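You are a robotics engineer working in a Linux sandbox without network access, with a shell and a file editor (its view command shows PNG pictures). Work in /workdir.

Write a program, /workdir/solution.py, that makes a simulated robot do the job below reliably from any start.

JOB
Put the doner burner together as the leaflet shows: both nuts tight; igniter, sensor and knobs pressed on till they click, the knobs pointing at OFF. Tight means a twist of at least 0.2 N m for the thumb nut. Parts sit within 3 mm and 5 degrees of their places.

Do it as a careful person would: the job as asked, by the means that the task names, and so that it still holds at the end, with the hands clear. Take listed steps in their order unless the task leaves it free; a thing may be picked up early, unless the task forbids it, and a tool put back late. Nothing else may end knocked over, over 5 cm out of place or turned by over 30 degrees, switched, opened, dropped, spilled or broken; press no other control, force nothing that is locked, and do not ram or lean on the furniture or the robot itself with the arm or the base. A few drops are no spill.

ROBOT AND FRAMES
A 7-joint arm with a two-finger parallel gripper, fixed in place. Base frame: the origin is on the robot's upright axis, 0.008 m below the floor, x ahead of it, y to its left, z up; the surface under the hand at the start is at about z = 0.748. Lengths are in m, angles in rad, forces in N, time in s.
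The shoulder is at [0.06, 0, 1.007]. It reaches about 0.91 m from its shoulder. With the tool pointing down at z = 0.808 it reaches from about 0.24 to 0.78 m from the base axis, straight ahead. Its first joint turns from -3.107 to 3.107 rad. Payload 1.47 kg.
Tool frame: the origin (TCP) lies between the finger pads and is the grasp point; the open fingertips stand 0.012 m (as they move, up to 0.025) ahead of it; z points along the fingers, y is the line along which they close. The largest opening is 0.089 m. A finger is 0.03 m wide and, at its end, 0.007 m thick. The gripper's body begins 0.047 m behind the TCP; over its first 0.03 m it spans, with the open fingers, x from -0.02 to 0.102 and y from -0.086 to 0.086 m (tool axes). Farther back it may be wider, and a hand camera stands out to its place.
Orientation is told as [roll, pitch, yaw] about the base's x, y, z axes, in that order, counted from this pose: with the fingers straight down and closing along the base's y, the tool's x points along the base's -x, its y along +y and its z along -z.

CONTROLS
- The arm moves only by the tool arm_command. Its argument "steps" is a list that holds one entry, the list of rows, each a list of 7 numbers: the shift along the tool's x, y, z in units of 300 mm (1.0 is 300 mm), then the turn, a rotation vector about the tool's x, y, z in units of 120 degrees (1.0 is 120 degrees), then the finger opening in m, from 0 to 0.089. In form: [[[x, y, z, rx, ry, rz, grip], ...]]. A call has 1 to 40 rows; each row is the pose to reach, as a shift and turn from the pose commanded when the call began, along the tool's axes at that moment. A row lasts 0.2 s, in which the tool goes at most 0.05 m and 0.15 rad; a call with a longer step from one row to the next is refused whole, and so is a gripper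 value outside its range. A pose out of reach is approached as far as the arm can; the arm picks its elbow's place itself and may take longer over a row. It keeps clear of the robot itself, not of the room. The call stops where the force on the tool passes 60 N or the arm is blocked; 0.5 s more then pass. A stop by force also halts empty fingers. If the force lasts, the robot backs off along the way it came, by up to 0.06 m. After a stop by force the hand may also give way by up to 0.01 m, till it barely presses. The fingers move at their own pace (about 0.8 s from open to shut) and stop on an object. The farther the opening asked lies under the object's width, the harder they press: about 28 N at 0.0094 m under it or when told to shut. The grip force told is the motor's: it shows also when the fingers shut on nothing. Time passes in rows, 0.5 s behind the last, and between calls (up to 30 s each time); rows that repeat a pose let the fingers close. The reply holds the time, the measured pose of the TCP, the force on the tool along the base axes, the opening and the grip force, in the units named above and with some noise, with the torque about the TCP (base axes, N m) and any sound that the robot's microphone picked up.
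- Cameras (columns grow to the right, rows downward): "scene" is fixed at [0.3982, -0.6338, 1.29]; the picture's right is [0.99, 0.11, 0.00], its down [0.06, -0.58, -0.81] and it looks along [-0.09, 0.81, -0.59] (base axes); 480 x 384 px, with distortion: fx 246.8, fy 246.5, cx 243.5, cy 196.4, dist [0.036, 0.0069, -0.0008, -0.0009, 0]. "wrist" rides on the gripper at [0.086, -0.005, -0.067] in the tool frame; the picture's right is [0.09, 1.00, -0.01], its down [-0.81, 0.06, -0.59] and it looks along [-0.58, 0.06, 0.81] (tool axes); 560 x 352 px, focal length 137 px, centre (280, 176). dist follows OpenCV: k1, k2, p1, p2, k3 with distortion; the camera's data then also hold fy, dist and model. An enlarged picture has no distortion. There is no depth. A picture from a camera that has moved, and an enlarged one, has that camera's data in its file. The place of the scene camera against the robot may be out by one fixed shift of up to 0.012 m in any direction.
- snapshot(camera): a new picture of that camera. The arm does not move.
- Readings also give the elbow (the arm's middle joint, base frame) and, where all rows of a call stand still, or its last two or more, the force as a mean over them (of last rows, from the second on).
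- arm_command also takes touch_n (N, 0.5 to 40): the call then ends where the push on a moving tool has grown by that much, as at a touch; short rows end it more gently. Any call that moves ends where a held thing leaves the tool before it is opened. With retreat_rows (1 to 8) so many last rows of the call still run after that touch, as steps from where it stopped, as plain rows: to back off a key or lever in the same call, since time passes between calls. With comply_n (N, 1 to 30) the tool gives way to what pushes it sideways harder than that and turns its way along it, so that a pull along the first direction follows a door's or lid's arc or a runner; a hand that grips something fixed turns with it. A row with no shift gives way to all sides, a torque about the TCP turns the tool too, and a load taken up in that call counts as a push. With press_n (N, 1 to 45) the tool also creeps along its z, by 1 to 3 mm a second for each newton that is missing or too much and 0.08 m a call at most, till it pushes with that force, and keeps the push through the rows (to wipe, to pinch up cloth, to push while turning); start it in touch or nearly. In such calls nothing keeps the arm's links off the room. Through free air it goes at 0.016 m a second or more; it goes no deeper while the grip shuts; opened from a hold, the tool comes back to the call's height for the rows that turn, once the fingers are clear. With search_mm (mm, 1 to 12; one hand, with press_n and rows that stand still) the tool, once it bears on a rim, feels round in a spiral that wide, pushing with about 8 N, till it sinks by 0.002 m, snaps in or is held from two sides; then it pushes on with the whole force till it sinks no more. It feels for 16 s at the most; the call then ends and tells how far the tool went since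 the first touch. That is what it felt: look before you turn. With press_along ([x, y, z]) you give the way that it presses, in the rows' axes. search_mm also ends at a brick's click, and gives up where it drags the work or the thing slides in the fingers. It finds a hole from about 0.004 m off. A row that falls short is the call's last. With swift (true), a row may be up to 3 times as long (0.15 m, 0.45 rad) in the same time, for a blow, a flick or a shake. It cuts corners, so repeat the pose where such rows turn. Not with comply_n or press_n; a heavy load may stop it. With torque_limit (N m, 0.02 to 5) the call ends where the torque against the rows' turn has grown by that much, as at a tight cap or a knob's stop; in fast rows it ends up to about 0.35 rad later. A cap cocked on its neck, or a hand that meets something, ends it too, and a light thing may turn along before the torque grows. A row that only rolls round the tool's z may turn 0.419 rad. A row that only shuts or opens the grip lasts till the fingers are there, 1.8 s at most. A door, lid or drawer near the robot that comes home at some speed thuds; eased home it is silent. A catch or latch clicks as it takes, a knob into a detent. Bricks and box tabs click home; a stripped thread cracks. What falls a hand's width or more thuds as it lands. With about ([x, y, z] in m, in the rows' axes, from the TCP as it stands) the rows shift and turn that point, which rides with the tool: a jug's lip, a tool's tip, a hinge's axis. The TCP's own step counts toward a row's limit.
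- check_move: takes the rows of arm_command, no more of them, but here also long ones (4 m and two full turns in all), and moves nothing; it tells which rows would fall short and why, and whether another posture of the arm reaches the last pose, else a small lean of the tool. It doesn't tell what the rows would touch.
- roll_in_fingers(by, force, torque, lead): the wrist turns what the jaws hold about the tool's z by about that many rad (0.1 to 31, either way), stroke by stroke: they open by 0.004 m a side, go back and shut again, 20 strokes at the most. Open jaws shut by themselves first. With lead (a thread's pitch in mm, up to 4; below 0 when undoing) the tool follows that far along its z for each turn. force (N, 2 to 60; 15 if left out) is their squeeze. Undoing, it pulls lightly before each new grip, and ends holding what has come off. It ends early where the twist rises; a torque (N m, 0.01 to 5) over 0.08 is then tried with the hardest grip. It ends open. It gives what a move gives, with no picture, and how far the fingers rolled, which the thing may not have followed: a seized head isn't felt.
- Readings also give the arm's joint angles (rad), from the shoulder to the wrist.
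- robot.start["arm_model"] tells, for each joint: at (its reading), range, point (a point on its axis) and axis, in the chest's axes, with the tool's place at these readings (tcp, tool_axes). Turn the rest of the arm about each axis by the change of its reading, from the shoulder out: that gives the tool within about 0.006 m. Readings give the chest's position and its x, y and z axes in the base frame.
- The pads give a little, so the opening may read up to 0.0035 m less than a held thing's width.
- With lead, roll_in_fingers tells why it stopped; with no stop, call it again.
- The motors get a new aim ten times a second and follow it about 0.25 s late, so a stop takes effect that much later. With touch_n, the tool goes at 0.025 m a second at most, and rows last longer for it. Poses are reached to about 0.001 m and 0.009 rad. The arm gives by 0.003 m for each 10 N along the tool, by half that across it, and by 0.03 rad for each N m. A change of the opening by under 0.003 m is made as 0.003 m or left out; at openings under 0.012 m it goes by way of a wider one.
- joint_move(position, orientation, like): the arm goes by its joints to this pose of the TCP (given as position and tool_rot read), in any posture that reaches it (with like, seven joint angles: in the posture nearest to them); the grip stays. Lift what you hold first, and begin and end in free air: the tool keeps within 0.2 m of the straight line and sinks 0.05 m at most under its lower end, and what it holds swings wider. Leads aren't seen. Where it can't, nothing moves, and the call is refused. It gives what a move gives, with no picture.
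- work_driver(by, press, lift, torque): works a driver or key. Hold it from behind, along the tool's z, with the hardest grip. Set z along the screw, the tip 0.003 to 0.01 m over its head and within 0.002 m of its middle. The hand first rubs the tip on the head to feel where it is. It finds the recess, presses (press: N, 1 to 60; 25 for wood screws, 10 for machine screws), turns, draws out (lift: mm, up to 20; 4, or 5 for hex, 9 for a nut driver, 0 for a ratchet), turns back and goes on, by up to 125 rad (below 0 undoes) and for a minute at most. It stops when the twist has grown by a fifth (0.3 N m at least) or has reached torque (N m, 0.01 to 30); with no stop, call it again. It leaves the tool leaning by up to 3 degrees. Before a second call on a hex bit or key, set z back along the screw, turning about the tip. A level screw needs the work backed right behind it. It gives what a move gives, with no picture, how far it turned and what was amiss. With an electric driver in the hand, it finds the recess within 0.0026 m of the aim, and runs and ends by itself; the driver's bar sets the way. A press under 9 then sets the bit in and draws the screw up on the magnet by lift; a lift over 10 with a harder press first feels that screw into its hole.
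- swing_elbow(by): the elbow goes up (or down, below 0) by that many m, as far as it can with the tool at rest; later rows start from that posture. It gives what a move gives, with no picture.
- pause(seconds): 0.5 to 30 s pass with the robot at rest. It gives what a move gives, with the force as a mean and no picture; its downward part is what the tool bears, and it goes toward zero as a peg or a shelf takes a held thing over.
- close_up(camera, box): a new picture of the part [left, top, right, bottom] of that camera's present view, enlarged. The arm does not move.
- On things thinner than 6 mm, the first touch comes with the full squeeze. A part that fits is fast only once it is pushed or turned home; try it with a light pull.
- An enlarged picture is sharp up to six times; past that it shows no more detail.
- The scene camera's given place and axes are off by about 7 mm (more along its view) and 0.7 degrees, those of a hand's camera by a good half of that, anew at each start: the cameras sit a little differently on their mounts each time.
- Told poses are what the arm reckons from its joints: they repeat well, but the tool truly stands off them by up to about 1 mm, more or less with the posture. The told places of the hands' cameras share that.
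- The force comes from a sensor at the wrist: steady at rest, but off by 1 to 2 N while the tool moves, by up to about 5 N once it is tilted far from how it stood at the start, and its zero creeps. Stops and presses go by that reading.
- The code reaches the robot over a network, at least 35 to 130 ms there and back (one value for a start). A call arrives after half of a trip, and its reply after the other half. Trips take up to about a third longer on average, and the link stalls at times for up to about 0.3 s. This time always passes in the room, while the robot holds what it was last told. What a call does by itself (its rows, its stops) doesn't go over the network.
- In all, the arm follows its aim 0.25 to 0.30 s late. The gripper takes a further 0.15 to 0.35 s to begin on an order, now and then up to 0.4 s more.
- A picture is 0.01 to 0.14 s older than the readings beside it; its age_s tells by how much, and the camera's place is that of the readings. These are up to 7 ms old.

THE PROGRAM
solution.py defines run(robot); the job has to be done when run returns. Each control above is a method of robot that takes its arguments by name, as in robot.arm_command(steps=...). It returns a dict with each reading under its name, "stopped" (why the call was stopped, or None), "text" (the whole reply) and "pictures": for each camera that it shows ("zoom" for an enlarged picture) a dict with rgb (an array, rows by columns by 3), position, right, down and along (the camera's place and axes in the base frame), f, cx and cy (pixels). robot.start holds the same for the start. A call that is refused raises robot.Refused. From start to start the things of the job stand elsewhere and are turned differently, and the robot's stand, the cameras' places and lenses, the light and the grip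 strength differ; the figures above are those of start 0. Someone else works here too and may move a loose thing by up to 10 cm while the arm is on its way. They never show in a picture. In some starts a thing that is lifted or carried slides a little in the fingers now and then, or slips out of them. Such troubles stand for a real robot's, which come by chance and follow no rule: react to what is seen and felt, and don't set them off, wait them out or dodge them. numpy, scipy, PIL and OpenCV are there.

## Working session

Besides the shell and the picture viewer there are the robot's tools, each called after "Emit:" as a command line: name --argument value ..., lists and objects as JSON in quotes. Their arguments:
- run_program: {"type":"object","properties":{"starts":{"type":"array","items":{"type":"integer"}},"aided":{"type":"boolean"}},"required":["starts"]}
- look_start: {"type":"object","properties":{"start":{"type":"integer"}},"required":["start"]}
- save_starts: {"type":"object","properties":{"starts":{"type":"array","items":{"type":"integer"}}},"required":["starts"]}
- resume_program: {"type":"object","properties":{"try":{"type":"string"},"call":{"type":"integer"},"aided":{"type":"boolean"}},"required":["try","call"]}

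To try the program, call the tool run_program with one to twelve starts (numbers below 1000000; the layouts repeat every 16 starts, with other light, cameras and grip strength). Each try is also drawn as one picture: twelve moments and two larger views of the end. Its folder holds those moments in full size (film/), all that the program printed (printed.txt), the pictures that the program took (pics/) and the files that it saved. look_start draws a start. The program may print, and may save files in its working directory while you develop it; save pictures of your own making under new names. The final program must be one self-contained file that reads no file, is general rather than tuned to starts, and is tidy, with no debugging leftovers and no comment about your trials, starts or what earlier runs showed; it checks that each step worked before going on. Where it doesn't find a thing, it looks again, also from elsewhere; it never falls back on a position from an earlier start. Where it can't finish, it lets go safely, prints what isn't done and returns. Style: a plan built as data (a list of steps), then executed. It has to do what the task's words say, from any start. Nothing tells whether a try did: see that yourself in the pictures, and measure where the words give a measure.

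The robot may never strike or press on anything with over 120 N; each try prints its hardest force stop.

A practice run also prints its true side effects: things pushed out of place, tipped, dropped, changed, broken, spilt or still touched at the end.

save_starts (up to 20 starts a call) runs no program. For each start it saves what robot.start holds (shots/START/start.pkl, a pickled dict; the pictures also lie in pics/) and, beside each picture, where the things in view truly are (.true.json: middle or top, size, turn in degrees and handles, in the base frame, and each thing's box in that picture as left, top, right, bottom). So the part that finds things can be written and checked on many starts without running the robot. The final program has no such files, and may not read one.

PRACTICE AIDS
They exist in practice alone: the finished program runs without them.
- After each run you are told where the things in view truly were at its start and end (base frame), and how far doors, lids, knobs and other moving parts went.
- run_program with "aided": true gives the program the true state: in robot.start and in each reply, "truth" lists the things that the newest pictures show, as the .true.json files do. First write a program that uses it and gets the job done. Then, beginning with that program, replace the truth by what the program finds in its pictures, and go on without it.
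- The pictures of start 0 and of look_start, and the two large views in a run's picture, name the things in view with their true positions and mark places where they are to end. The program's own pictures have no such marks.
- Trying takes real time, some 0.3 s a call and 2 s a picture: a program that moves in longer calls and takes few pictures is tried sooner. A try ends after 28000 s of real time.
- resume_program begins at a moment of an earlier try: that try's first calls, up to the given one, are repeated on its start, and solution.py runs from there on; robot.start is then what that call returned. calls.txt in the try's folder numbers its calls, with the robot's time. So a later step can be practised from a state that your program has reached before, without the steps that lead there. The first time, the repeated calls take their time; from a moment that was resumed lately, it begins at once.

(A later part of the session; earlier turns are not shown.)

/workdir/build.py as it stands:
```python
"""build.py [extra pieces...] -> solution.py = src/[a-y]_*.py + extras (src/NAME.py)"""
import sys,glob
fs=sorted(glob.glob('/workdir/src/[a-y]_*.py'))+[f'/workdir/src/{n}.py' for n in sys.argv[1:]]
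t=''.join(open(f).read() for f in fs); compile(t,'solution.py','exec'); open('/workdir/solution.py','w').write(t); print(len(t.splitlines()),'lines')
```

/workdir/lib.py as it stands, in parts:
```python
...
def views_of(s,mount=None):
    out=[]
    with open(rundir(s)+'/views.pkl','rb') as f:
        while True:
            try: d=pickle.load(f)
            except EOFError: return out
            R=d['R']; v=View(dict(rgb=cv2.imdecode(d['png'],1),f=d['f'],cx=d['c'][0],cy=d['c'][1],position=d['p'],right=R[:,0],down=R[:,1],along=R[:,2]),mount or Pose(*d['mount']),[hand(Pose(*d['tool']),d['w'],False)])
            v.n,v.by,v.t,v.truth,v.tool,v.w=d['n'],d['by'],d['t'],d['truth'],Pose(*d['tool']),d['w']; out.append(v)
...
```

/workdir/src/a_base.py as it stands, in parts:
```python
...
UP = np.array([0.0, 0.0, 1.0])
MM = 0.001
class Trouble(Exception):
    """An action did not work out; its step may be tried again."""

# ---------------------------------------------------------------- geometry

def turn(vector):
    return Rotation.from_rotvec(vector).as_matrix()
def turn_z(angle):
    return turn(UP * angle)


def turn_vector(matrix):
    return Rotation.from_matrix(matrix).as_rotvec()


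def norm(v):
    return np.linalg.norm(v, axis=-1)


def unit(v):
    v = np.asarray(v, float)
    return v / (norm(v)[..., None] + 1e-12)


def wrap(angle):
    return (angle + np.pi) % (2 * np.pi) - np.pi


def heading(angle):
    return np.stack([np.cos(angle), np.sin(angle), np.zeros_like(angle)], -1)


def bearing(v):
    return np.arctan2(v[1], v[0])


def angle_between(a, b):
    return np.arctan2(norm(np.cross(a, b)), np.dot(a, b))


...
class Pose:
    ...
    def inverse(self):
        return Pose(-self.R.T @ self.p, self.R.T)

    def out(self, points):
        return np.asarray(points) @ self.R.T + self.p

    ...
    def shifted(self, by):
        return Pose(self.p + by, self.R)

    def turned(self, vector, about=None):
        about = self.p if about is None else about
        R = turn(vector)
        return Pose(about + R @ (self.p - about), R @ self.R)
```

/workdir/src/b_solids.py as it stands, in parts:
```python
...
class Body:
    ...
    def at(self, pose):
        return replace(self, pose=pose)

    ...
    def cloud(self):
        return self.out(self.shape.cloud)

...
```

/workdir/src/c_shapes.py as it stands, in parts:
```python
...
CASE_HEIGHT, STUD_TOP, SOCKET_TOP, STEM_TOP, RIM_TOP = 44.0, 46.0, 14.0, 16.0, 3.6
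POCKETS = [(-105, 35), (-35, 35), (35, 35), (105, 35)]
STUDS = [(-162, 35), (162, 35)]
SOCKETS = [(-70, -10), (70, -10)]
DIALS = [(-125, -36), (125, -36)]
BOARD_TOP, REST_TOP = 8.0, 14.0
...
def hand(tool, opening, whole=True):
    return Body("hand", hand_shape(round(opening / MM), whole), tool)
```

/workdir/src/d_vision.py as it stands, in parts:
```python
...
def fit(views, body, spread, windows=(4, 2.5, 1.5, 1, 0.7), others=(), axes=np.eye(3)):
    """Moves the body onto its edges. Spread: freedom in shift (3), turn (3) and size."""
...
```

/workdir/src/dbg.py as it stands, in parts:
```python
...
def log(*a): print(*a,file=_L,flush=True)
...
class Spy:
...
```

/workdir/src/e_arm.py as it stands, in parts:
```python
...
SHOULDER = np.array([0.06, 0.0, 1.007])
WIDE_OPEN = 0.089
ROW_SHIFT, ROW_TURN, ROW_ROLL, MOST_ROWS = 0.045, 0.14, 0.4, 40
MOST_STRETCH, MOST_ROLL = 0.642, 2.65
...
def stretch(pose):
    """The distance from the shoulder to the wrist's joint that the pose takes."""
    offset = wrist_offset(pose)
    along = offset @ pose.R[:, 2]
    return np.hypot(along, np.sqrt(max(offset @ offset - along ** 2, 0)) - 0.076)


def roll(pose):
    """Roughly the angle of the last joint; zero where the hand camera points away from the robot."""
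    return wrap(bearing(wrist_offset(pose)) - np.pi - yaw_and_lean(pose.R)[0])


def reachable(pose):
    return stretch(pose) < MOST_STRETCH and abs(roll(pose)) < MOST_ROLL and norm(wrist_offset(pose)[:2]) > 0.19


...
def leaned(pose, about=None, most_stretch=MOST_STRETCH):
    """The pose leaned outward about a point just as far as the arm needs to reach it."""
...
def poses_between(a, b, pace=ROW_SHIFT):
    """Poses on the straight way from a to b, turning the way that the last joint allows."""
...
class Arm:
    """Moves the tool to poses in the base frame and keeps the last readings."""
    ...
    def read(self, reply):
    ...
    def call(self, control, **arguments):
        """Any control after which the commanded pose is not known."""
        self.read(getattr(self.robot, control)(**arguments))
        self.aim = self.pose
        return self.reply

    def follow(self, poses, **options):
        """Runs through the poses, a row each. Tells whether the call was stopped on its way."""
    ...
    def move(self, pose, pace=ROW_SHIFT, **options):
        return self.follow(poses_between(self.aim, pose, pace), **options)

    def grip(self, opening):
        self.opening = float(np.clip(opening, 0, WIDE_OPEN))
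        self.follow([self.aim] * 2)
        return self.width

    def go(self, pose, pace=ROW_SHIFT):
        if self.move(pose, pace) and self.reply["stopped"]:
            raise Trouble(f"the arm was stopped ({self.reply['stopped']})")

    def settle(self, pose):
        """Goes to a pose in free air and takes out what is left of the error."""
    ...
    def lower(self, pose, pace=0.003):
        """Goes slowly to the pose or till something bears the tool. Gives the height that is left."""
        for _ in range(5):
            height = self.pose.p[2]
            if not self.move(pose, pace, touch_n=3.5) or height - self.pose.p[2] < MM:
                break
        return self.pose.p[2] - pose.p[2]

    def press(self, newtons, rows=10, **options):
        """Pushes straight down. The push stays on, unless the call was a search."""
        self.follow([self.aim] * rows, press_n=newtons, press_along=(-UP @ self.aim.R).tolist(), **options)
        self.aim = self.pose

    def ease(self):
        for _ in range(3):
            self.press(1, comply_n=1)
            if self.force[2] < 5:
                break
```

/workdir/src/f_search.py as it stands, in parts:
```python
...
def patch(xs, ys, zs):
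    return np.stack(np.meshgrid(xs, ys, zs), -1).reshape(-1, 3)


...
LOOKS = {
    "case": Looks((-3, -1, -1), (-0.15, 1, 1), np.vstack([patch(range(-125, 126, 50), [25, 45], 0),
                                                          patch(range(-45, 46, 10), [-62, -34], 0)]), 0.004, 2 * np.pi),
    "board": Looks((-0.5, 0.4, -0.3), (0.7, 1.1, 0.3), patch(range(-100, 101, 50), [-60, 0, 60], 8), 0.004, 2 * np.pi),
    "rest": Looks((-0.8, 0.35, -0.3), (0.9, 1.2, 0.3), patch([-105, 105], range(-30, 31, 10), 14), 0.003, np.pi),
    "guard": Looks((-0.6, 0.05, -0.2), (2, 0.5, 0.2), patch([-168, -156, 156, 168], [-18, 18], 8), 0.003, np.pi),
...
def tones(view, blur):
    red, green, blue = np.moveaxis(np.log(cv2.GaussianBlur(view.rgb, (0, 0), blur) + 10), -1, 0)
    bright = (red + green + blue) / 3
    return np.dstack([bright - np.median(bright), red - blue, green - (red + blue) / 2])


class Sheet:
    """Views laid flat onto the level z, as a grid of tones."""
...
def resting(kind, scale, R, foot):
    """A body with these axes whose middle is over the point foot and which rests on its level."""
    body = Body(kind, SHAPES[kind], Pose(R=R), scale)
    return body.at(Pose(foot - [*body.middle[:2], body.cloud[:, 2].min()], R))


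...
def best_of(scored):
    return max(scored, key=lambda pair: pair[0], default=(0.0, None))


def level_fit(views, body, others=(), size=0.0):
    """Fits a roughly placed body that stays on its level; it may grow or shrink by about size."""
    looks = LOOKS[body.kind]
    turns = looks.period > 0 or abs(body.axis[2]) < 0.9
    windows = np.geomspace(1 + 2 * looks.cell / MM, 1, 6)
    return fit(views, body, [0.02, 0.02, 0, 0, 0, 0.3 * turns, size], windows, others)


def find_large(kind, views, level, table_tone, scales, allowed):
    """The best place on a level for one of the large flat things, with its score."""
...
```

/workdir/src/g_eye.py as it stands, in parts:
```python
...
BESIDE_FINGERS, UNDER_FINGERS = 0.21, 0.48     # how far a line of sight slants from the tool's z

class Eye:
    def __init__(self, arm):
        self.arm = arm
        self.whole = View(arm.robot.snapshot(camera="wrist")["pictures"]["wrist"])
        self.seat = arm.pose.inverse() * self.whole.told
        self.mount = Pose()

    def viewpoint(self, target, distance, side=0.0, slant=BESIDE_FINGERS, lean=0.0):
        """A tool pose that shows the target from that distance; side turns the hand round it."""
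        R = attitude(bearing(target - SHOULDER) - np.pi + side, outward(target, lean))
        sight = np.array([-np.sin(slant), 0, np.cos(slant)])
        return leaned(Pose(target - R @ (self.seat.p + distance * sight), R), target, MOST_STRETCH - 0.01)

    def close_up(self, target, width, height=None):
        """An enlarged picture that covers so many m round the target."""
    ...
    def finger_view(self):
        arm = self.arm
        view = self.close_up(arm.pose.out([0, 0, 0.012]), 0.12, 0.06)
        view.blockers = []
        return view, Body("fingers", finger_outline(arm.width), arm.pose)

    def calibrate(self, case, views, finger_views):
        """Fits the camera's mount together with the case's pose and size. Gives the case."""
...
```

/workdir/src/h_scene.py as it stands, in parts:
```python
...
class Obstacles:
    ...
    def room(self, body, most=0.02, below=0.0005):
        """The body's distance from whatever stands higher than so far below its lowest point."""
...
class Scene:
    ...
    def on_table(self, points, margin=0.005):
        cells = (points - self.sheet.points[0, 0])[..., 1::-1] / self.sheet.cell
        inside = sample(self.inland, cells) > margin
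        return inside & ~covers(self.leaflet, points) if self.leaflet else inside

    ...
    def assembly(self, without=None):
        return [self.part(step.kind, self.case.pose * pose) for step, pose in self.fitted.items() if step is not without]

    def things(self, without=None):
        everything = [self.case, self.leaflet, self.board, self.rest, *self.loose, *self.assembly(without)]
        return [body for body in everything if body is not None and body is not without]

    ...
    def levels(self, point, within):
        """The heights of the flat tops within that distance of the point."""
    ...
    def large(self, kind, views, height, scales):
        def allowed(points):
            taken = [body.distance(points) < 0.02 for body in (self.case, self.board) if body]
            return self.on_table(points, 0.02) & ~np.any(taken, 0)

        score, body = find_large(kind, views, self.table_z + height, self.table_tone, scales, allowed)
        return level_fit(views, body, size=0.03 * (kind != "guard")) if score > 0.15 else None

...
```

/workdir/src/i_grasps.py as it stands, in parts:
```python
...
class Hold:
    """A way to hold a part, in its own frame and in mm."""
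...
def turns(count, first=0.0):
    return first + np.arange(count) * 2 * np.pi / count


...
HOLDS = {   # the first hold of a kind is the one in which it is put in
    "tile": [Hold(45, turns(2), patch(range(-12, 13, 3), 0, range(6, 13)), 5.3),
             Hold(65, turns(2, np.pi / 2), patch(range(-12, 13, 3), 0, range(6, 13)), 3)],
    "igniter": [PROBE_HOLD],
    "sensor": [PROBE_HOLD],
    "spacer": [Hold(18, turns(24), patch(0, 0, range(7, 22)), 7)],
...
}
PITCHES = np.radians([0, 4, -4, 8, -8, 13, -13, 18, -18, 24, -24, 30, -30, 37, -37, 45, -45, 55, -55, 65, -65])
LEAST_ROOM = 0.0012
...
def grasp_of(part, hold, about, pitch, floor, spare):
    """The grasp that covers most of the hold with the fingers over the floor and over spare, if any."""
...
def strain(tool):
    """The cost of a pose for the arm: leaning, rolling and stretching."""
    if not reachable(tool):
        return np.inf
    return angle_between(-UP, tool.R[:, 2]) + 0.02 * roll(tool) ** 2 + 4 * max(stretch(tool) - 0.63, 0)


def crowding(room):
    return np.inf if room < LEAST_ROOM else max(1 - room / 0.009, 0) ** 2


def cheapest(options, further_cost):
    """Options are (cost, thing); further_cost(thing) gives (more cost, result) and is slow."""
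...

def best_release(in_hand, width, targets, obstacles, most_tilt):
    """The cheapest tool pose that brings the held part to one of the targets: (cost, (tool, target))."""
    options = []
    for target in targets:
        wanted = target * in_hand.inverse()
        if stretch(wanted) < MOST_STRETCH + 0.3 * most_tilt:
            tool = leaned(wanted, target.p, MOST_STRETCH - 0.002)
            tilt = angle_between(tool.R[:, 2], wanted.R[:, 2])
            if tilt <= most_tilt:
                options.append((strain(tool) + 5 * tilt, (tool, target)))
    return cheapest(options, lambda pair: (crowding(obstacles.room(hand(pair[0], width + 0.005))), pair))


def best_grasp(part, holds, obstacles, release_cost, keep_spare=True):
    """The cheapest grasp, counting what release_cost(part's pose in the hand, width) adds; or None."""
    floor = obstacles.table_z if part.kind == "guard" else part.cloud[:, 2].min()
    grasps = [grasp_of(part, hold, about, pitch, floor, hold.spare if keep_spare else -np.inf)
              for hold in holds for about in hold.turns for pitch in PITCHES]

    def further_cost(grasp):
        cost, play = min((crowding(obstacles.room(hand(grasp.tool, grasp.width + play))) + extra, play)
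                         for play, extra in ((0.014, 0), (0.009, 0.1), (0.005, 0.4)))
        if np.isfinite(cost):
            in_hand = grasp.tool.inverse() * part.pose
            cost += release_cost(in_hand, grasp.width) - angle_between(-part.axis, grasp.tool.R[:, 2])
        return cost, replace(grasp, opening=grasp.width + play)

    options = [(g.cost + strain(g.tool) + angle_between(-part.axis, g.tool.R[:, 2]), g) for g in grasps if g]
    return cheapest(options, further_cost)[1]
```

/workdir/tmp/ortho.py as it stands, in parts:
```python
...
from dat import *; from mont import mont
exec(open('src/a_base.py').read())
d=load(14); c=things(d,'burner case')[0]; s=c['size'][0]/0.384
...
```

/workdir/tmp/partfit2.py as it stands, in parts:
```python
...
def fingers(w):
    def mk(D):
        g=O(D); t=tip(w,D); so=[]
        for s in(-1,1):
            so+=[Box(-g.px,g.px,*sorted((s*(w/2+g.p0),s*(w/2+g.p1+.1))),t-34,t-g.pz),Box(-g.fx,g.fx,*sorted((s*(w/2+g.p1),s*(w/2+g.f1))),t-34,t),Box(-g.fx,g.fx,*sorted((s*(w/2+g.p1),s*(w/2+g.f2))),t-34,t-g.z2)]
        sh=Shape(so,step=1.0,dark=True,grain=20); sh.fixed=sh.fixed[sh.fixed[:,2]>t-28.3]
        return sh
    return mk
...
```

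```bash
cd /workdir && python3 - <<'EOF'
t=open('/workdir/src/i_grasps.py').read()
a=t.index("def best_release"); b=t.index("def best_grasp")
t=t[:a]+'''def best_release(in_hand, width, targets, obstacles, rise=0.0, most_tilt=0.0):
    """The cheapest tool pose that lowers the held part by rise onto one of the targets, with its cost."""
    options = []
    for target in targets:
        wanted = (target * in_hand.inverse()).shifted(UP * rise)
        if stretch(wanted) < MOST_STRETCH + 0.3 * most_tilt:
            tool = leaned(wanted, target.p + UP * rise)
            tilt = angle_between(tool.R[:, 2], wanted.R[:, 2])
            if tilt <= most_tilt + 1e-6:
                options.append((strain(tool) + 5 * tilt, tool.shifted(-UP * rise)))
    return cheapest(options, lambda tool: (crowding(obstacles.room(hand(tool, width + 0.005))), tool))


'''+t[b:]
open('/workdir/src/i_grasps.py','w').write(t)
EOF
cat > src/j_plan.py <<'EOF'


# ---------------------------------------------------------------- the plan

@dataclass(frozen=True, eq=False)
class Step:
    """One part goes to its spot on the case. Heights are those of its foot over the case's top, in mm."""
    name: str
    kind: str
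    spot: tuple
    mouth: float            # where it meets its pocket, socket, stud or stem
    rest: float             # how far it goes in by its own weight
    home: float             # where it ends
    ways: int               # in how many turns about its axis it fits
    finish: str = ""        # "click" or "screw"


PLAN = [
    *(Step(f"tile {n}", "tile", spot, RIM_TOP, 0, 0, 2) for n, spot in enumerate(POCKETS, 1)),
    Step("igniter", "igniter", SOCKETS[0], SOCKET_TOP, 3.5, 2, 24, "click"),
    Step("sensor", "sensor", SOCKETS[1], SOCKET_TOP, 3.5, 2, 24, "click"),
    *(Step(f"spacer {n}", "spacer", spot, STUD_TOP, 0, 0, 24) for n, spot in enumerate(STUDS, 1)),
    Step("guard", "guard", (0, STUDS[0][1]), STUD_TOP, 22, 22, 2),
    *(Step(f"nut {n}", "nut", spot, STUD_TOP, 37.5, 30, 24, "screw") for n, spot in enumerate(STUDS, 1)),
    *(Step(f"knob {n}", "knob", spot, STEM_TOP, 7, 5.5, 1, "click") for n, spot in enumerate(DIALS, 1)),
]
EOF
cat > src/k_looking.py <<'EOF'


# ---------------------------------------------------------------- getting about and looking

ROUGH_TABLE_Z = 0.742
SURVEY_RINGS = [(0.33, 1.25, 4), (0.55, 1.2, 5), (0.78, 1.1, 6)]    # distance, half the sweep, pictures
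GOOD_MATCH = 0.56


class Scout:
    """Moves the hand clear of things and keeps the scene up to date."""

    def __init__(self, robot):
        self.arm = Arm(robot)
        self.eye = Eye(self.arm)
        self.scene = None
        self.held = None    # the part in the fingers, in the tool's frame

    def load(self, tool):
        """All that rides on the tool."""
        return [hand(tool, max(self.arm.width, self.arm.opening))] + ([self.held.at(tool * self.held.pose)] if self.held else [])

    def raised(self, tool, height):
        lowest = min(body.cloud[:, 2].min() for body in self.load(tool))
        return leaned(tool.shifted(UP * max(0, self.scene.table_z + height - lowest)))

    def fly_over(self, goal, least_height=0.075):
        """Rises, and goes over the goal at a height at which the way is free."""
        obstacles = self.scene.obstacles()
        for height in np.arange(least_height, 0.32, 0.02):
            start, end = self.raised(self.arm.aim, height), self.raised(goal, height)
            if all(obstacles.room(body, below=0.012) > 0.012
                   for tool in poses_between(start, end, 0.02) for body in self.load(tool)):
                break
        if norm(start.p - self.arm.aim.p) > 0.003:
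            self.arm.go(start, 0.025)
        self.arm.go(end, 0.035 if self.held else ROW_SHIFT)
        if abs(self.arm.reply["joint angles"][2]) > 0.6:
            self.arm.raise_elbow()

    def travel(self, goal):
        self.fly_over(goal)
        if norm(goal.p - self.arm.aim.p) > MM:
            self.arm.go(goal, 0.03)

    def sweep(self, side=0.0):
        """Pictures of the whole table within reach."""
        views = []
        for n, (distance, half, count) in enumerate(SURVEY_RINGS):
            for angle in np.linspace(half, -half, count) * (-1) ** n + 0.3 * side:
                target = np.append((SHOULDER + distance * heading(angle))[:2], ROUGH_TABLE_Z)
                (self.travel if self.scene else self.arm.go)(self.eye.viewpoint(target, 0.4, side))
                views.append(self.eye.close_up(target, 0.49, 0.3))
        return views

    def get_bearings(self):
        """Finds the case, calibrates the camera on it and takes stock of the parts."""
        arm, eye = self.arm, self.eye
        arm.unfold()
        for side in (0.0, 0.6, -0.6):
            views = self.sweep(side)
            sheet = Sheet(views, ROUGH_TABLE_Z, 0.004)
            ahead = sheet.seen & (norm(sheet.points[..., :2] - [0.55, 0]) < 0.35)
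            table_tone = np.median(sheet.tones[ahead], 0) * [0, 1, 1]
            score, case = find_large("case", views, ROUGH_TABLE_Z, table_tone, [0.97, 1.03],
                                     lambda points: norm((points - SHOULDER)[..., :2]) < 0.85)
            if score < 0.3:
                continue
            case_views, finger_views = [], []
            for distance, turn_by, lean, opening in CALIBRATION_VIEWS:
                arm.opening = opening
                arm.go(eye.viewpoint(case.pose.p, distance, turn_by, lean=lean))
                case_views.append(eye.close_up(case.pose.p, 0.44, 0.2))
                finger_views.append(eye.finger_view())
            case = eye.calibrate(case, case_views, finger_views)
            if match(case_views, case) > 0.5:
                break
            eye.mount = Pose()
        else:
            raise Trouble("the burner case was not found")
        for view in views:
            view.pose = view.told * eye.mount
        self.scene = Scene(views, table_tone, case)
        for kind in ("guard", "tile", "knob", "spacer", "nut", "sensor", "igniter"):
            self.take_stock(kind, views, UPRIGHT, trust=0.62)

    def take_stock(self, kind, views, stances, trust=np.inf, near=None):
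        """Follows up the likeliest places in the views till no part of the kind is missing."""
        scene = self.scene
        if kind == "guard":
            leads = [(1.0, scene.large(kind, views, REST_TOP * MM, [scene.scale]), views)]
        else:
            leads = [(*guess, [view]) for view in views for guess in scene.guesses(view, kind, stances, near)]
        tried = []
        for score, guess, shown_in in sorted(leads, key=lambda lead: -lead[0]):
            known = [body for body in scene.things() if body.kind == kind]
            if not guess or len(known) >= sum(step.kind == kind for step in PLAN) or len(tried) > 5:
                break
            if all(norm((guess.middle - body.middle)[:2]) > 0.9 * guess.radius for body in known + tried):
                part = level_fit(shown_in, guess)
                if score * match(shown_in, part) < trust:
                    part = self.inspect(guess)
                (scene.loose if part else tried).append(part or guess)

    def two_views(self, body):
        """Close-ups of the body's place from two sides."""
        distance, field = 0.17 + 0.7 * body.radius, 0.07 + 1.3 * body.radius
        obstacles = self.scene.obstacles()
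        for distance, middle in product((distance, distance + 0.06, distance + 0.15), (0, 0.8, -0.8, 1.6, -1.6)):
            tools = [self.eye.viewpoint(body.middle, distance, middle + side, UNDER_FINGERS) for side in (-0.8, 0.8)]
            if all(reachable(tool) and obstacles.room(hand(tool, WIDE_OPEN), below=0.015) > 0.015 for tool in tools):
                break
        views = []
        for tool in tools:
            self.travel(tool)
            views.append(self.eye.close_up(body.middle, field))
        return views

    def inspect(self, guess):
        """Takes a close look at a loose part that should be about there. Gives it, or None."""
        scene, kind = self.scene, guess.kind
        views, others = self.two_views(guess), [body for body in scene.things() if body.kind != "board"]
        guesses = [guess]
        if kind != "guard":
            found = scene.guesses(views[-1], kind, STANCES[kind], guess.middle, 0.03)
            guesses += [body for _, body in sorted(found, key=lambda pair: -pair[0])[:4]]
        fits = [level_fit(views, body, others) for body in guesses]
        score, part = best_of((match(views, body, others), body) for body in fits)
        spin = 0.2 * (LOOKS[kind].period > 0)
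        tipped = fit(views, part, [0.01, 0.01, 0.01, 0.3, 0.3, spin, 0], (5, 4, 3, 3, 2, 2, 1.5, 1, 1), others, part.pose.R)
        if match(views, tipped, others) > score + 0.05 * (kind != "guard"):
            score, part = match(views, tipped, others), tipped
        return part if score > GOOD_MATCH else None

    def look_round(self, point, side, field=0.5):
        point = np.append(point[:2], self.scene.table_z + 0.015)
        self.travel(self.eye.viewpoint(point, 0.38, side))
        return point, [self.eye.close_up(point, field, 0.3)]

    def locate(self, kind):
        """A loose part of the kind, freshly measured. What is not where it was is searched for."""
        scene = self.scene
        for side in (0.0, 0.7, -0.7, None):
            known = [body for body in scene.loose if body.kind == kind]
            for guess in sorted(known, key=lambda body: -body.middle[2]):
                scene.loose.remove(guess)
                part = self.inspect(guess)
                if part:
                    scene.loose.append(part)
                    return part
                count = len(scene.loose)
                near, views = self.look_round(guess.middle, 0.0, 0.45 + guess.radius)
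                self.take_stock(kind, views, STANCES[kind], near=near)
                if len(scene.loose) > count:
                    return scene.loose[-1]
            if side is not None:
                self.take_stock(kind, self.sweep(side), STANCES[kind])
        raise Lost(f"no {kind} was found")

    def sight_case(self, spot):
        """Measures the case afresh from where the hand is, near a spot on it."""
        scene = self.scene
        others = scene.assembly() + self.load(self.arm.pose)[1:]
        views = [self.eye.close_up(spot, 0.3, 0.16)]
        case = fit(views, scene.case, [0.01, 0.01, 0, 0, 0, 0.03, 0], (4, 3, 2, 1.5, 1, 1), others)
        if match(views, case, others) > 0.45:
            scene.case = case
            return True
        _, views = self.look_round(scene.case.middle, 0.0, 0.7)
        others = scene.assembly() + self.load(self.arm.pose)[1:]
        _, found = find_large("case", views, scene.table_z, scene.table_tone, [scene.scale], scene.on_table)
        fits = [level_fit(views, body, others) for body in (scene.case, found) if body]
        scene.case = best_of((match(views, body, others), body) for body in fits)[1]
        return False
EOF
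cat > src/l_fitting.py <<'EOF'


# ---------------------------------------------------------------- fitting the parts

SQUEEZE = 0.0105        # how far under a part's width the fingers are told to go: the full grip
THREAD_PITCH = 0.00125
TIGHT = (0.3, 0.27, 0.24, 0.21)     # N m; the fingers slip at about these twists


class Fitter(Scout):
    def targets(self, step, height):
        case = self.scene.case
        return [Pose(case.out([*step.spot, height]), case.pose.R @ turn_z(angle)) for angle in turns(step.ways)]

    def release_on_case(self, step, obstacles, slack=0.0):
        targets = self.targets(step, step.rest)
        rise = (step.mouth - step.rest + 6) * MM
        most_tilt = slack + 0.11 * (step.kind in ("tile", "guard"))
        return lambda in_hand, width: best_release(in_hand, width, targets, obstacles, rise, most_tilt)

    def release_on_table(self, part, obstacles):
        """Like release_on_case, for the nearest free spot in easy reach."""
        scene = self.scene
        spots = scene.sheet.points[::5, ::5].reshape(-1, 3)
        spots = spots[(np.abs(norm((spots - SHOULDER)[:, :2]) - 0.47) < 0.13) & (norm(spots - part.middle) > 0.03)]
        for spot in spots[norm(spots - part.middle).argsort()]:
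            bodies = [resting(part.kind, scene.scale, turn_z(angle), spot) for angle in turns(12)]
            if part.kind == "knob":
                bodies = [body for body in bodies if body.pose.R[:, 1] @ unit(spot - SHOULDER) > -0.3]
            targets = [body.pose for body in bodies
                       if scene.on_table(body.cloud, 0.04).all() and obstacles.room(body, 0.04) > 0.035]
            if len(targets) >= (2 if part.kind == "guard" else len(bodies)):
                return lambda in_hand, width: best_release(in_hand, width, targets, obstacles)
        raise Trouble("there is no free spot on the table")

    def fetch(self, step):
        """Takes the step's part in a hold in which it fits, shifting it first if there is none."""
        scene = self.scene
        for _ in range(4):
            part = self.locate(step.kind)
            over = [body for body in scene.loose if body.kind == "guard" and body is not part
                    and body.distance(part.cloud + 0.006 * UP).min() < 0.002]
            if over:
                part = self.locate("guard")
            obstacles, holds = scene.obstacles(part), HOLDS[part.kind]
            release = self.release_on_case(step, obstacles)
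            grasp = None if over else best_grasp(part, holds[:1], obstacles, lambda *held: release(*held)[0])
            if grasp and angle_between(-part.axis, grasp.tool.R[:, 2]) < 0.55:
                return self.pick(part, grasp)
            release = self.release_on_table(part, obstacles)
            grasp = best_grasp(part, holds, obstacles, lambda *held: release(*held)[0], keep_spare=False)
            if not grasp:
                raise Trouble(f"the fingers find no way to the {part.kind}")
            self.pick(part, grasp)
            self.set_down(release)
        raise Trouble(f"the {step.kind} cannot be held so that it fits")

    def pick(self, part, grasp):
        arm, scene = self.arm, self.scene
        in_hand = grasp.tool.inverse() * part.pose
        clear = UP * (part.cloud[:, 2].max() - hand(grasp.tool, grasp.opening).cloud[:, 2].min() + 0.012)
        arm.opening = min(grasp.opening, WIDE_OPEN)
        self.fly_over(leaned(grasp.tool.shifted(clear)))
        views, others = [self.eye.close_up(part.middle, 0.04 + 1.5 * part.radius)], scene.things(part)
        seen = level_fit(views, part, others)
        if match(views, seen, others) < 0.8 * GOOD_MATCH or norm(seen.middle - part.middle) > 0.004:
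            raise Trouble(f"the {part.kind} is no longer where it was")
        tool = seen.pose * in_hand.inverse()
        arm.settle(leaned(tool.shifted(clear)))
        if arm.lower(tool, 0.005) > 0.003:
            raise Trouble(f"the fingers met something on their way to the {part.kind}")
        if abs(arm.grip(grasp.width - SQUEEZE) - grasp.width) > 0.004:
            arm.grip(grasp.opening)
            raise Trouble(f"the fingers did not get hold of the {part.kind}")
        scene.loose.remove(part)
        taken = (arm.pose.inverse() * seen.pose).p
        self.held = part.at(Pose(np.array([taken[0], in_hand.p[1], taken[2]]), in_hand.R))
        self.held_width = grasp.width
        arm.go(leaned(arm.aim.shifted(0.02 * UP)), 0.008)

    def holding(self):
        return self.held is not None and self.arm.width > self.held_width - 0.005

    def sight_held(self):
        """Checks how the part sits in the fingers."""
        if not self.holding():
            raise Trouble(f"the {self.held.kind} slipped out of the fingers")
        tool = self.arm.pose
        part = self.load(tool)[1]
        views = [self.eye.close_up(part.middle, 0.03 + 1.5 * part.radius)]
        seen = fit(views, part, [0.004, 0.0005, 0.004, 0.02, 0.2, 0.02, 0], (5, 4, 3, 2, 1.5, 1, 0.7), axes=tool.R)
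        if match(views, seen) > max(match(views, part) + 0.25, GOOD_MATCH):
            self.held = seen.at(tool.inverse() * seen.pose)

    def let_go(self):
        """Opens the fingers and lifts them off the part. Gives the part as it was left."""
        arm = self.arm
        part = self.load(arm.pose)[1]
        self.held = None
        arm.grip(arm.width + 0.007)
        lift = part.cloud[:, 2].max() - hand(arm.pose, arm.width).cloud[:, 2].min() + 0.01
        arm.go(leaned(arm.aim.shifted(UP * lift)), 0.012)
        return part

    def set_down(self, release):
        arm = self.arm
        _, tool = release(self.held.pose, self.held_width)
        if not tool:
            raise Trouble(f"there is no way to put the {self.held.kind} down")
        self.fly_over(tool)
        self.sight_held()
        tool = release(self.held.pose, self.held_width)[1] or tool
        arm.go(tool.shifted(0.02 * UP), 0.02)
        arm.lower(tool.shifted(-MM * UP), 0.002)
        self.scene.loose.append(self.let_go())

    def put_in(self, step):
        """Carries the held part to its spot and lowers it in, feeling for the way where it sticks."""
        arm, scene = self.arm, self.scene

        def seat():
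            _, tool = self.release_on_case(step, scene.obstacles(), 0.03)(self.held.pose, self.held_width)
            if not tool:
                raise Trouble(f"the {step.kind} sits badly in the fingers")
            return tool

        for _ in range(3):
            self.fly_over(seat(), 0.115)
            if self.sight_case(scene.case.out([*step.spot, 0])):
                break
        self.sight_held()
        tool, depth = seat(), (step.mouth - step.rest) * scene.scale * MM
        arm.settle(tool.shifted(UP * (depth + 0.005)))
        near_enough = min(0.003, 0.5 * depth)
        for _ in range(3):
            if arm.lower(tool.shifted([*(arm.aim.p - tool.p)[:2], 0])) < near_enough:
                break
            arm.press(6, 5, search_mm=3.5)
            if arm.pose.p[2] - tool.p[2] < near_enough:
                break
        else:
            raise Trouble(f"the {step.kind} does not go in")
        scene.fitted[step] = scene.case.pose.inverse() * self.let_go().pose
        self.check(step, step.rest)

    def check(self, step, height):
        """Looks whether the part sits at its spot and that height; if not, it counts as loose again."""
        scene = self.scene
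        left = scene.case.pose * scene.fitted[step]
        place = min(self.targets(step, height), key=lambda pose: norm(turn_vector(pose.R @ left.R.T)))
        scene.fitted[step] = scene.case.pose.inverse() * place
        views, others = self.two_views(scene.part(step.kind, place)), scene.things(step)
        spin = 0.1 * (step.ways < 3)
        seen = fit(views, scene.part(step.kind, place), [0.005] * 3 + [0.1, 0.1, spin, 0], (3, 2, 1.5, 1, 1), others)
        off, askew = norm(seen.pose.p - place.p), norm(turn_vector(seen.pose.R @ place.R.T))
        if match(views, seen, others) < 0.4 or off > 0.0026 or askew > 0.1:
            del scene.fitted[step]
            scene.loose.append(seen)
            raise Trouble(f"the {step.kind} does not sit in its place")

    def grips_in_place(self, step, hold):
        """For each pitch that works, the tool poses round the fitted part; None where there is no room."""
        obstacles = self.scene.obstacles(step)
        part = self.scene.part(step.kind, self.targets(step, step.rest)[0])
        for pitch in PITCHES[:15]:
            grasps = [grasp_of(part, hold, about, pitch, -np.inf, hold.spare) for about in hold.turns]
            sunk = UP * (step.home - step.rest) * MM
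            tools = [g.tool for g in grasps if g and reachable(g.tool)
                     and obstacles.room(hand(g.tool.shifted(sunk), g.width + 0.01)) > 0.003]
            if tools:
                yield sorted(tools, key=roll)

    def reach_in(self, tool, opening, clear):
        self.arm.opening = opening
        self.fly_over(tool, 0.115)
        before = self.scene.case.pose
        if not self.sight_case(np.append(tool.p[:2], before.p[2])):
            raise Trouble("the case has been moved")
        tool = self.scene.case.pose * before.inverse() * tool
        self.arm.settle(leaned(tool.shifted(UP * clear)))
        if self.arm.lower(tool, 0.004) > 0.003:
            raise Trouble("the fingers met something on the case")

    def click(self, step):
        """Presses the part straight down till it is heard to snap in."""
        arm, hold = self.arm, PRESS_HOLDS[step.kind]
        tools = next(self.grips_in_place(step, hold), None)
        if not tools:
            raise Trouble(f"the fingers find no way to the {step.kind}")
        width = hold.width * self.scene.scale * MM
        self.reach_in(min(tools, key=strain), width + 0.01, 0.02)
        arm.grip(width - SQUEEZE * (step.kind == "knob"))
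        for newtons in (18, 28, 37, 45, 45):
            if "snap" not in arm.heard:
                arm.press(newtons, comply_n=1)
        arm.ease()
        arm.grip(width + 0.008)
        arm.go(leaned(arm.aim.shifted(0.03 * UP)), 0.012)
        if "snap" not in arm.heard:
            raise Trouble(f"the {step.kind} did not click")

    def screw(self, step):
        """Runs the nut down stroke by stroke, and tightens it as far as the fingers hold."""
        arm, scene, hold = self.arm, self.scene, HOLDS["nut"][0]
        arcs = (longest_arc(tools) for tools in self.grips_in_place(step, hold))
        first, sweep = next((arc for arc in arcs if arc[1] > 1.0), (None, 0))
        if not first:
            raise Trouble("there is no room to turn the nut")
        width = hold.width * scene.scale * MM
        self.reach_in(first, width + 0.01, 0.018)
        first, stud = arm.aim, scene.case.out([*step.spot, 0])
        travel = (step.rest - step.home) * scene.scale * MM

        def tool_at(angle, turned):
            return first.turned(-UP * angle, stud).shifted(-UP * min(turned * THREAD_PITCH / (2 * np.pi), travel))

        def arc(start, end, pace):
            return np.linspace(start, end, int(abs(end - start) / pace) + 2)[1:]

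        angle = turned = 0.0

        def stroke(length, twist, pace):
            nonlocal angle, turned
            if angle + min(length, 0.5) > sweep:
                arm.follow([tool_at(a, turned) for a in arc(angle, 0, ROW_TURN)])
                angle = 0.0
            else:
                arm.follow([tool_at(angle, turned)])
            if abs(arm.grip(width - SQUEEZE) - width) > 0.004:
                raise Trouble("the nut is not between the fingers")
            start, end = angle, min(angle + length, sweep)
            held = arm.follow([tool_at(a, turned + a - start) for a in arc(start, end, pace)],
                              torque_limit=max(twist - arm.torque[2], 0.03)) and "torque" in arm.reply["text"]
            angle = start + (-turn_vector(arm.pose.R @ tool_at(start, 0).R.T)[2] + 0.3) % (2 * np.pi) - 0.3
            turned += angle - start
            arm.grip(width + 0.008)
            return held

        for _ in range(80):
            if stroke(sweep, 0.17, 0.13) or turned > 1.5 * travel / THREAD_PITCH * 2 * np.pi:
                break
        for twist in (0.21, 0.24, 0.27, 0.3, 0.33, 0.36, 0.4):
            got = [stroke(0.6, twist, 0.03) for _ in range(2)]
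            log("TWIST", twist, got, turned)
            if not any(got):
                break
        arm.go(leaned(arm.aim.shifted(0.03 * UP)), 0.012)

    def do(self, step):
        if step not in self.scene.fitted:
            self.fetch(step)
            self.arm.heard = ""
            self.put_in(step)
        if step.finish:
            getattr(self, step.finish)(step)
            self.check(step, step.home)

    def recover(self):
        """Gets the hand free and empty after a mishap."""
        arm, scene = self.arm, self.scene
        if self.held and not self.holding():
            dropped = self.load(arm.pose)[1]
            self.held = None
            level = max(scene.levels(dropped.middle, 0))
            scene.loose.append(resting(dropped.kind, scene.scale, dropped.pose.R, np.append(dropped.middle[:2], level)))
        if not self.held and arm.opening < arm.width - 0.002:
            arm.grip(arm.width + 0.007)
        arm.move(self.raised(arm.aim, 0.115), 0.012)
        if self.held:
            self.set_down(self.release_on_table(self.load(arm.pose)[1], scene.obstacles()))


def longest_arc(tools):
    """Of tool poses round a nut, sorted by roll: the first of the longest unbroken run, and its angle."""
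    gaps = np.flatnonzero(np.diff([roll(tool) for tool in tools]) > 0.4) + 1
    run = max(np.split(np.arange(len(tools)), gaps), key=len)
    run = run[max(0, (len(run) - 17) // 2):][:17]
    return tools[run[0]], (len(run) - 1) * np.pi / 12


def carry_out(fitter, step):
    for _ in range(6):
        try:
            return fitter.do(step)
        except Trouble as trouble:
            print(f"{step.name}: {trouble}")
            fitter.recover()
    raise Lost("it failed time and again")
EOF
cat > src/m_run.py <<'EOF'


def run(robot):
    fitter, left = Fitter(robot), list(PLAN)
    try:
        fitter.get_bearings()
        while left:
            carry_out(fitter, left[0])
            left.pop(0)
    except (Trouble, Lost, robot.Refused) as reason:
        print(f"Stopped: {reason}. Not done: {', '.join(step.name for step in left)}.")
EOF
python3 - <<'EOF'
def sub(f,a,b):
    t=open('/workdir/src/'+f).read(); assert a in t,(f,a); open('/workdir/src/'+f,'w').write(t.replace(a,b,1))
sub('a_base.py','''

# ---------------------------------------------------------------- geometry''','''

class Lost(Exception):
    """The job cannot go on."""


# ---------------------------------------------------------------- geometry''')
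sub('i_grasps.py','PITCHES =','''SHOULDER_HOLD = Hold(8.2, turns(24), patch(0, 0, range(39, 48)), 40)
PRESS_HOLDS = {"igniter": SHOULDER_HOLD, "sensor": SHOULDER_HOLD, "knob": HOLDS["knob"][0]}
PITCHES =''')
sub('g_eye.py','''

class Eye''','''CALIBRATION_VIEWS = [   # distance, turn round the case, lean, opening
    (0.32, 0, 0, 0.08), (0.21, -1.2, 0, 0.07), (0.21, -2.3, 0, 0.055), (0.21, 0, 0.45, 0.03),
    (0.21, 1.2, 0, 0.04), (0.21, 2.3, 0, 0.06), (0.18, 0, 0, WIDE_OPEN)]


class Eye''')
open('/workdir/src/e_arm.py','a').write('''
    def unfold(self):
        """Takes up a posture with the elbow up and the last joint in the middle of its range."""
        angle = float(np.clip(bearing(self.pose.p - SHOULDER), -1, 1))
        position = SHOULDER + 0.4 * heading(angle) + 0.07 * UP
        self.call("joint_move", position=position.tolist(), orientation=[0, 0, float(wrap(angle - np.pi))],
                  like=[angle, -0.2, 0, 1.9, 0, 1.2, 0])

    def raise_elbow(self):
        self.read(self.robot.swing_elbow(by=0.2))
''')
open('/workdir/src/dbg.py','a').write('''
def print(*a): log('PRINT',*a)
def _d(b):
    return None if b is None else '%s%s yaw%.0f tilt%.0f'%(b.kind,b.middle,np.degrees(bearing(b.pose.R[:,0])),np.degrees(angle_between(b.axis,UP)))
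_NM={'tile':'burner tile','spacer':'spacer','nut':'thumb nut','knob':'gas knob','igniter':'spark igniter','sensor':'flame sensor','guard':'burner guard','case':'burner case'}
def _t(b):
    T=[t for t in TRUTH.get('last') or [] if t['name']==_NM.get(b.kind)]
    if not T: return ''
    t=min(T,key=lambda t:norm(t['centre']-b.middle)); return 'TRUE d%s yaw%d tilt%d'%(((t['centre']-b.middle)*1000).round(1),t['yaw'],t['tilt'])
_match=match
def match(views,body,others=()):
    import sys
    m=_match(views,body,others); f=sys._getframe(1)
    if f.f_code.co_name[0]!='<': log('    match',f.f_code.co_name,'v%s'%[v.n for v in views][-2:],'%.2f'%m,_d(body),_t(body))
    return m
def _wrap(cls,name,pre=None,post=None):
    f=getattr(cls,name)
    def w(s,*a,**k):
        if pre: log(*pre(s,*a,**k))
        r=f(s,*a,**k)
        if post: log(*post(s,r,*a,**k))
        return r
    setattr(cls,name,w)
_T0=time.process_time()
_wrap(Fitter,'do',lambda s,st:('STEP',st.name,'cpu%.0f'%(time.process_time()-_T0)))
_wrap(Scout,'inspect',None,lambda s,r,g:('  inspect',_d(g),'->',_d(r)))
_wrap(Fitter,'pick',lambda s,p,g:('  PICK',_d(p),'lean%.0f roll%.1f play%.0f'%(np.degrees(angle_between(-UP,g.tool.R[:,2])),roll(g.tool),1000*(g.opening-g.width))))
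_wrap(Fitter,'set_down',lambda s,*a:('  SETDOWN',s.held.kind))
_run=run
def run(robot):
    import traceback
    try: _run(Spy(robot))
    except Exception: log('CRASH',traceback.format_exc())
    log('END')
''')
EOF
python3 build.py dbg
```

```text
1697 lines
```

Emit:
run_program --starts '[21]' --aided true

```text
start 21: the program crashed; ended at 0 s after 0 calls; force stops 0; side effects: none; picture: runs/014_start21/film.png
truly, at the start (base frame, m): burner case middle [0.63, -0.271, 0.786], turned -106.0 degrees; burner tile middle [0.742, 0.105, 0.748], turned 71.0 degrees; burner tile middle [0.41, -0.015, 0.748], turned -47.0 degrees; burner tile middle [0.708, 0.006, 0.748], turned -10.0 degrees; burner tile middle [0.511, -0.026, 0.748], turned -50.0 degrees; burner guard middle [0.453, -0.285, 0.759], turned 54.0 degrees; spacer middle [0.492, -0.518, 0.76], turned 146.0 degrees; spacer middle [0.426, -0.727, 0.753], turned -8.0 degrees; thumb nut middle [0.612, -0.51, 0.749], turned 66.0 degrees; gas knob middle [0.279, -0.405, 0.756], turned -144.0 degrees; spark igniter middle [0.472, -0.615, 0.774], turned 153.0 degrees; thumb nut middle [0.431, -0.489, 0.757], turned -10.0 degrees; gas knob middle [0.304, -0.657, 0.756], turned 108.0 degrees; flame sensor middle [0.482, -0.665, 0.774], turned -102.0 degrees; guard rest middle [0.443, -0.277, 0.749], turned -106.0 degrees; parts board middle [0.455, -0.591, 0.753], turned -108.0 degrees
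truly, at the end (base frame, m): burner case middle [0.63, -0.271, 0.786], turned -106.0 degrees; burner tile middle [0.742, 0.105, 0.748], turned 71.0 degrees; burner tile middle [0.41, -0.015, 0.748], turned -47.0 degrees; burner tile middle [0.708, 0.006, 0.748], turned -10.0 degrees; burner tile middle [0.511, -0.026, 0.748], turned -50.0 degrees; burner guard middle [0.453, -0.285, 0.759], turned 54.0 degrees; spacer middle [0.492, -0.518, 0.76], turned 146.0 degrees; spacer middle [0.426, -0.727, 0.753], turned -8.0 degrees; thumb nut middle [0.612, -0.51, 0.749], turned 66.0 degrees; gas knob middle [0.279, -0.405, 0.756], turned -144.0 degrees; spark igniter middle [0.472, -0.615, 0.774], turned 153.0 degrees; thumb nut middle [0.431, -0.489, 0.757], turned -10.0 degrees; gas knob middle [0.304, -0.657, 0.756], turned 108.0 degrees; flame sensor middle [0.482, -0.665, 0.774], turned -102.0 degrees; guard rest middle [0.443, -0.277, 0.749], turned -106.0 degrees; parts board middle [0.455, -0.591, 0.753], turned -108.0 degrees
Traceback (most recent call last):
  File "solution.py", line 1695, in run
    try: _run(Spy(robot))
         ~~~~^^^^^^^^^^^^
  File "solution.py", line 1619, in run
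    fitter, left = Fitter(robot), list(PLAN)
                   ~~~~~~^^^^^^^
  File "solution.py", line 1167, in __init__
    self.arm = Arm(robot)
               ~~~^^^^^^^
  File "solution.py", line 593, in __init__
    self.read(robot.start)
    ~~~~~~~~~^^^^^^^^^^^^^
  File "solution.py", line 1644, in _rd
    log('  t%.1f'%r['time_s'],'<'.join(st[:2]),s.pose.p,'y%.2f l%.2f q3 %.2f q7 %.2f'%(y,norm(l),q[2],q[6]),'F',s.force.round(1),'T',s.torque,'w%.1f %.0f'%(s.width*1000,r['gripper_force']),*ex)
    ~~~^^^^^^^^^^^^^^^^^^^^^^^^^^^^^^^^^^^^^^^^^^^^^^^^^^^^^^^^^^^^^^^^^^^^^^^^^^^^^^^^^^^^^^^^^^^^^^^^^^^^^^^^^^^^^^^^^^^^^^^^^^^^^^^^^^^^^^^^^^^^^^^^^^^^^^^^^^^^^^^^^^^^^^^^^^^^^^^^^^^^^^^^^^
  File "solution.py", line 1633, in log
    def log(*a): print(*a,file=_L,flush=True)
                 ~~~~~^^^^^^^^^^^^^^^^^^^^^^^
TypeError: print() got an unexpected keyword argument 'file'

During handling of the above exception, another exception occurred:

Traceback (most recent call last):
  File "solution.py", line 1696, in run
    except Exception: log('CRASH',traceback.format_exc())
                      ~~~^^^^^^^^^^^^^^^^^^^^^^^^^^^^^^^^
  File "solution.py", line 1633, in log
    def log(*a): print(*a,file=_L,flush=True)
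                 ~~~~~^^^^^^^^^^^^^^^^^^^^^^^
TypeError: print() got an unexpected keyword argument 'file'
```

```bash
cd /workdir && ./ll 200 | grep -v "^ t[0-9]" | head -120
```

```text
/workdir/runs/014_start21
```

```bash
cd /workdir && sed -i "s/^def log(\*a): print(\*a,file=_L,flush=True)/def log(*a): _L.write(' '.join(map(str,a))+'\\\\n'); _L.flush()/" src/dbg.py && python3 build.py dbg && python3 -m pyflakes solution.py 2>&1 | head
```

```text
1697 lines
python3.13: No module named pyflakes
```

Emit:
run_program --starts '[21]' --aided true

```text
start 21: the program ran to its end; ended at 1252 s after 695 calls; force stops 0; side effects: none; picture: runs/015_start21/film.png
truly, at the start (base frame, m): burner case middle [0.63, -0.271, 0.786], turned -106.0 degrees; burner tile middle [0.742, 0.105, 0.748], turned 71.0 degrees; burner tile middle [0.41, -0.015, 0.748], turned -47.0 degrees; burner tile middle [0.708, 0.006, 0.748], turned -10.0 degrees; burner tile middle [0.511, -0.026, 0.748], turned -50.0 degrees; burner guard middle [0.453, -0.285, 0.759], turned 54.0 degrees; spacer middle [0.492, -0.518, 0.76], turned 146.0 degrees; spacer middle [0.426, -0.727, 0.753], turned -8.0 degrees; thumb nut middle [0.612, -0.51, 0.749], turned 66.0 degrees; gas knob middle [0.279, -0.405, 0.756], turned -144.0 degrees; spark igniter middle [0.472, -0.615, 0.774], turned 153.0 degrees; thumb nut middle [0.431, -0.489, 0.757], turned -10.0 degrees; gas knob middle [0.304, -0.657, 0.756], turned 108.0 degrees; flame sensor middle [0.482, -0.665, 0.774], turned -102.0 degrees; guard rest middle [0.443, -0.277, 0.749], turned -106.0 degrees; parts board middle [0.455, -0.591, 0.753], turned -108.0 degrees
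truly, at the end (base frame, m): burner case middle [0.629, -0.27, 0.786], turned -106.0 degrees; burner tile middle [0.656, -0.301, 0.791], turned -106.0 degrees; burner tile middle [0.675, -0.237, 0.791], turned -106.0 degrees; burner tile middle [0.694, -0.171, 0.791], turned 74.0 degrees; burner tile middle [0.637, -0.367, 0.791], turned -106.0 degrees; burner guard middle [0.665, -0.269, 0.81], turned 74.0 degrees; spacer middle [0.708, -0.118, 0.795], turned -84.0 degrees; thumb nut middle [0.621, -0.419, 0.82], turned 28.0 degrees; gas knob middle [0.565, -0.366, 0.803], turned -106.0 degrees; spark igniter middle [0.642, -0.191, 0.81], turned -163.0 degrees; gas knob middle [0.633, -0.133, 0.803], turned -106.0 degrees; flame sensor middle [0.604, -0.322, 0.81], turned -72.0 degrees; guard rest middle [0.443, -0.278, 0.749], turned -106.0 degrees; parts board middle [0.455, -0.591, 0.753], turned -108.0 degrees; burner leaflet middle [0.879, -0.374, 0.868], turned -117.0 degrees
```

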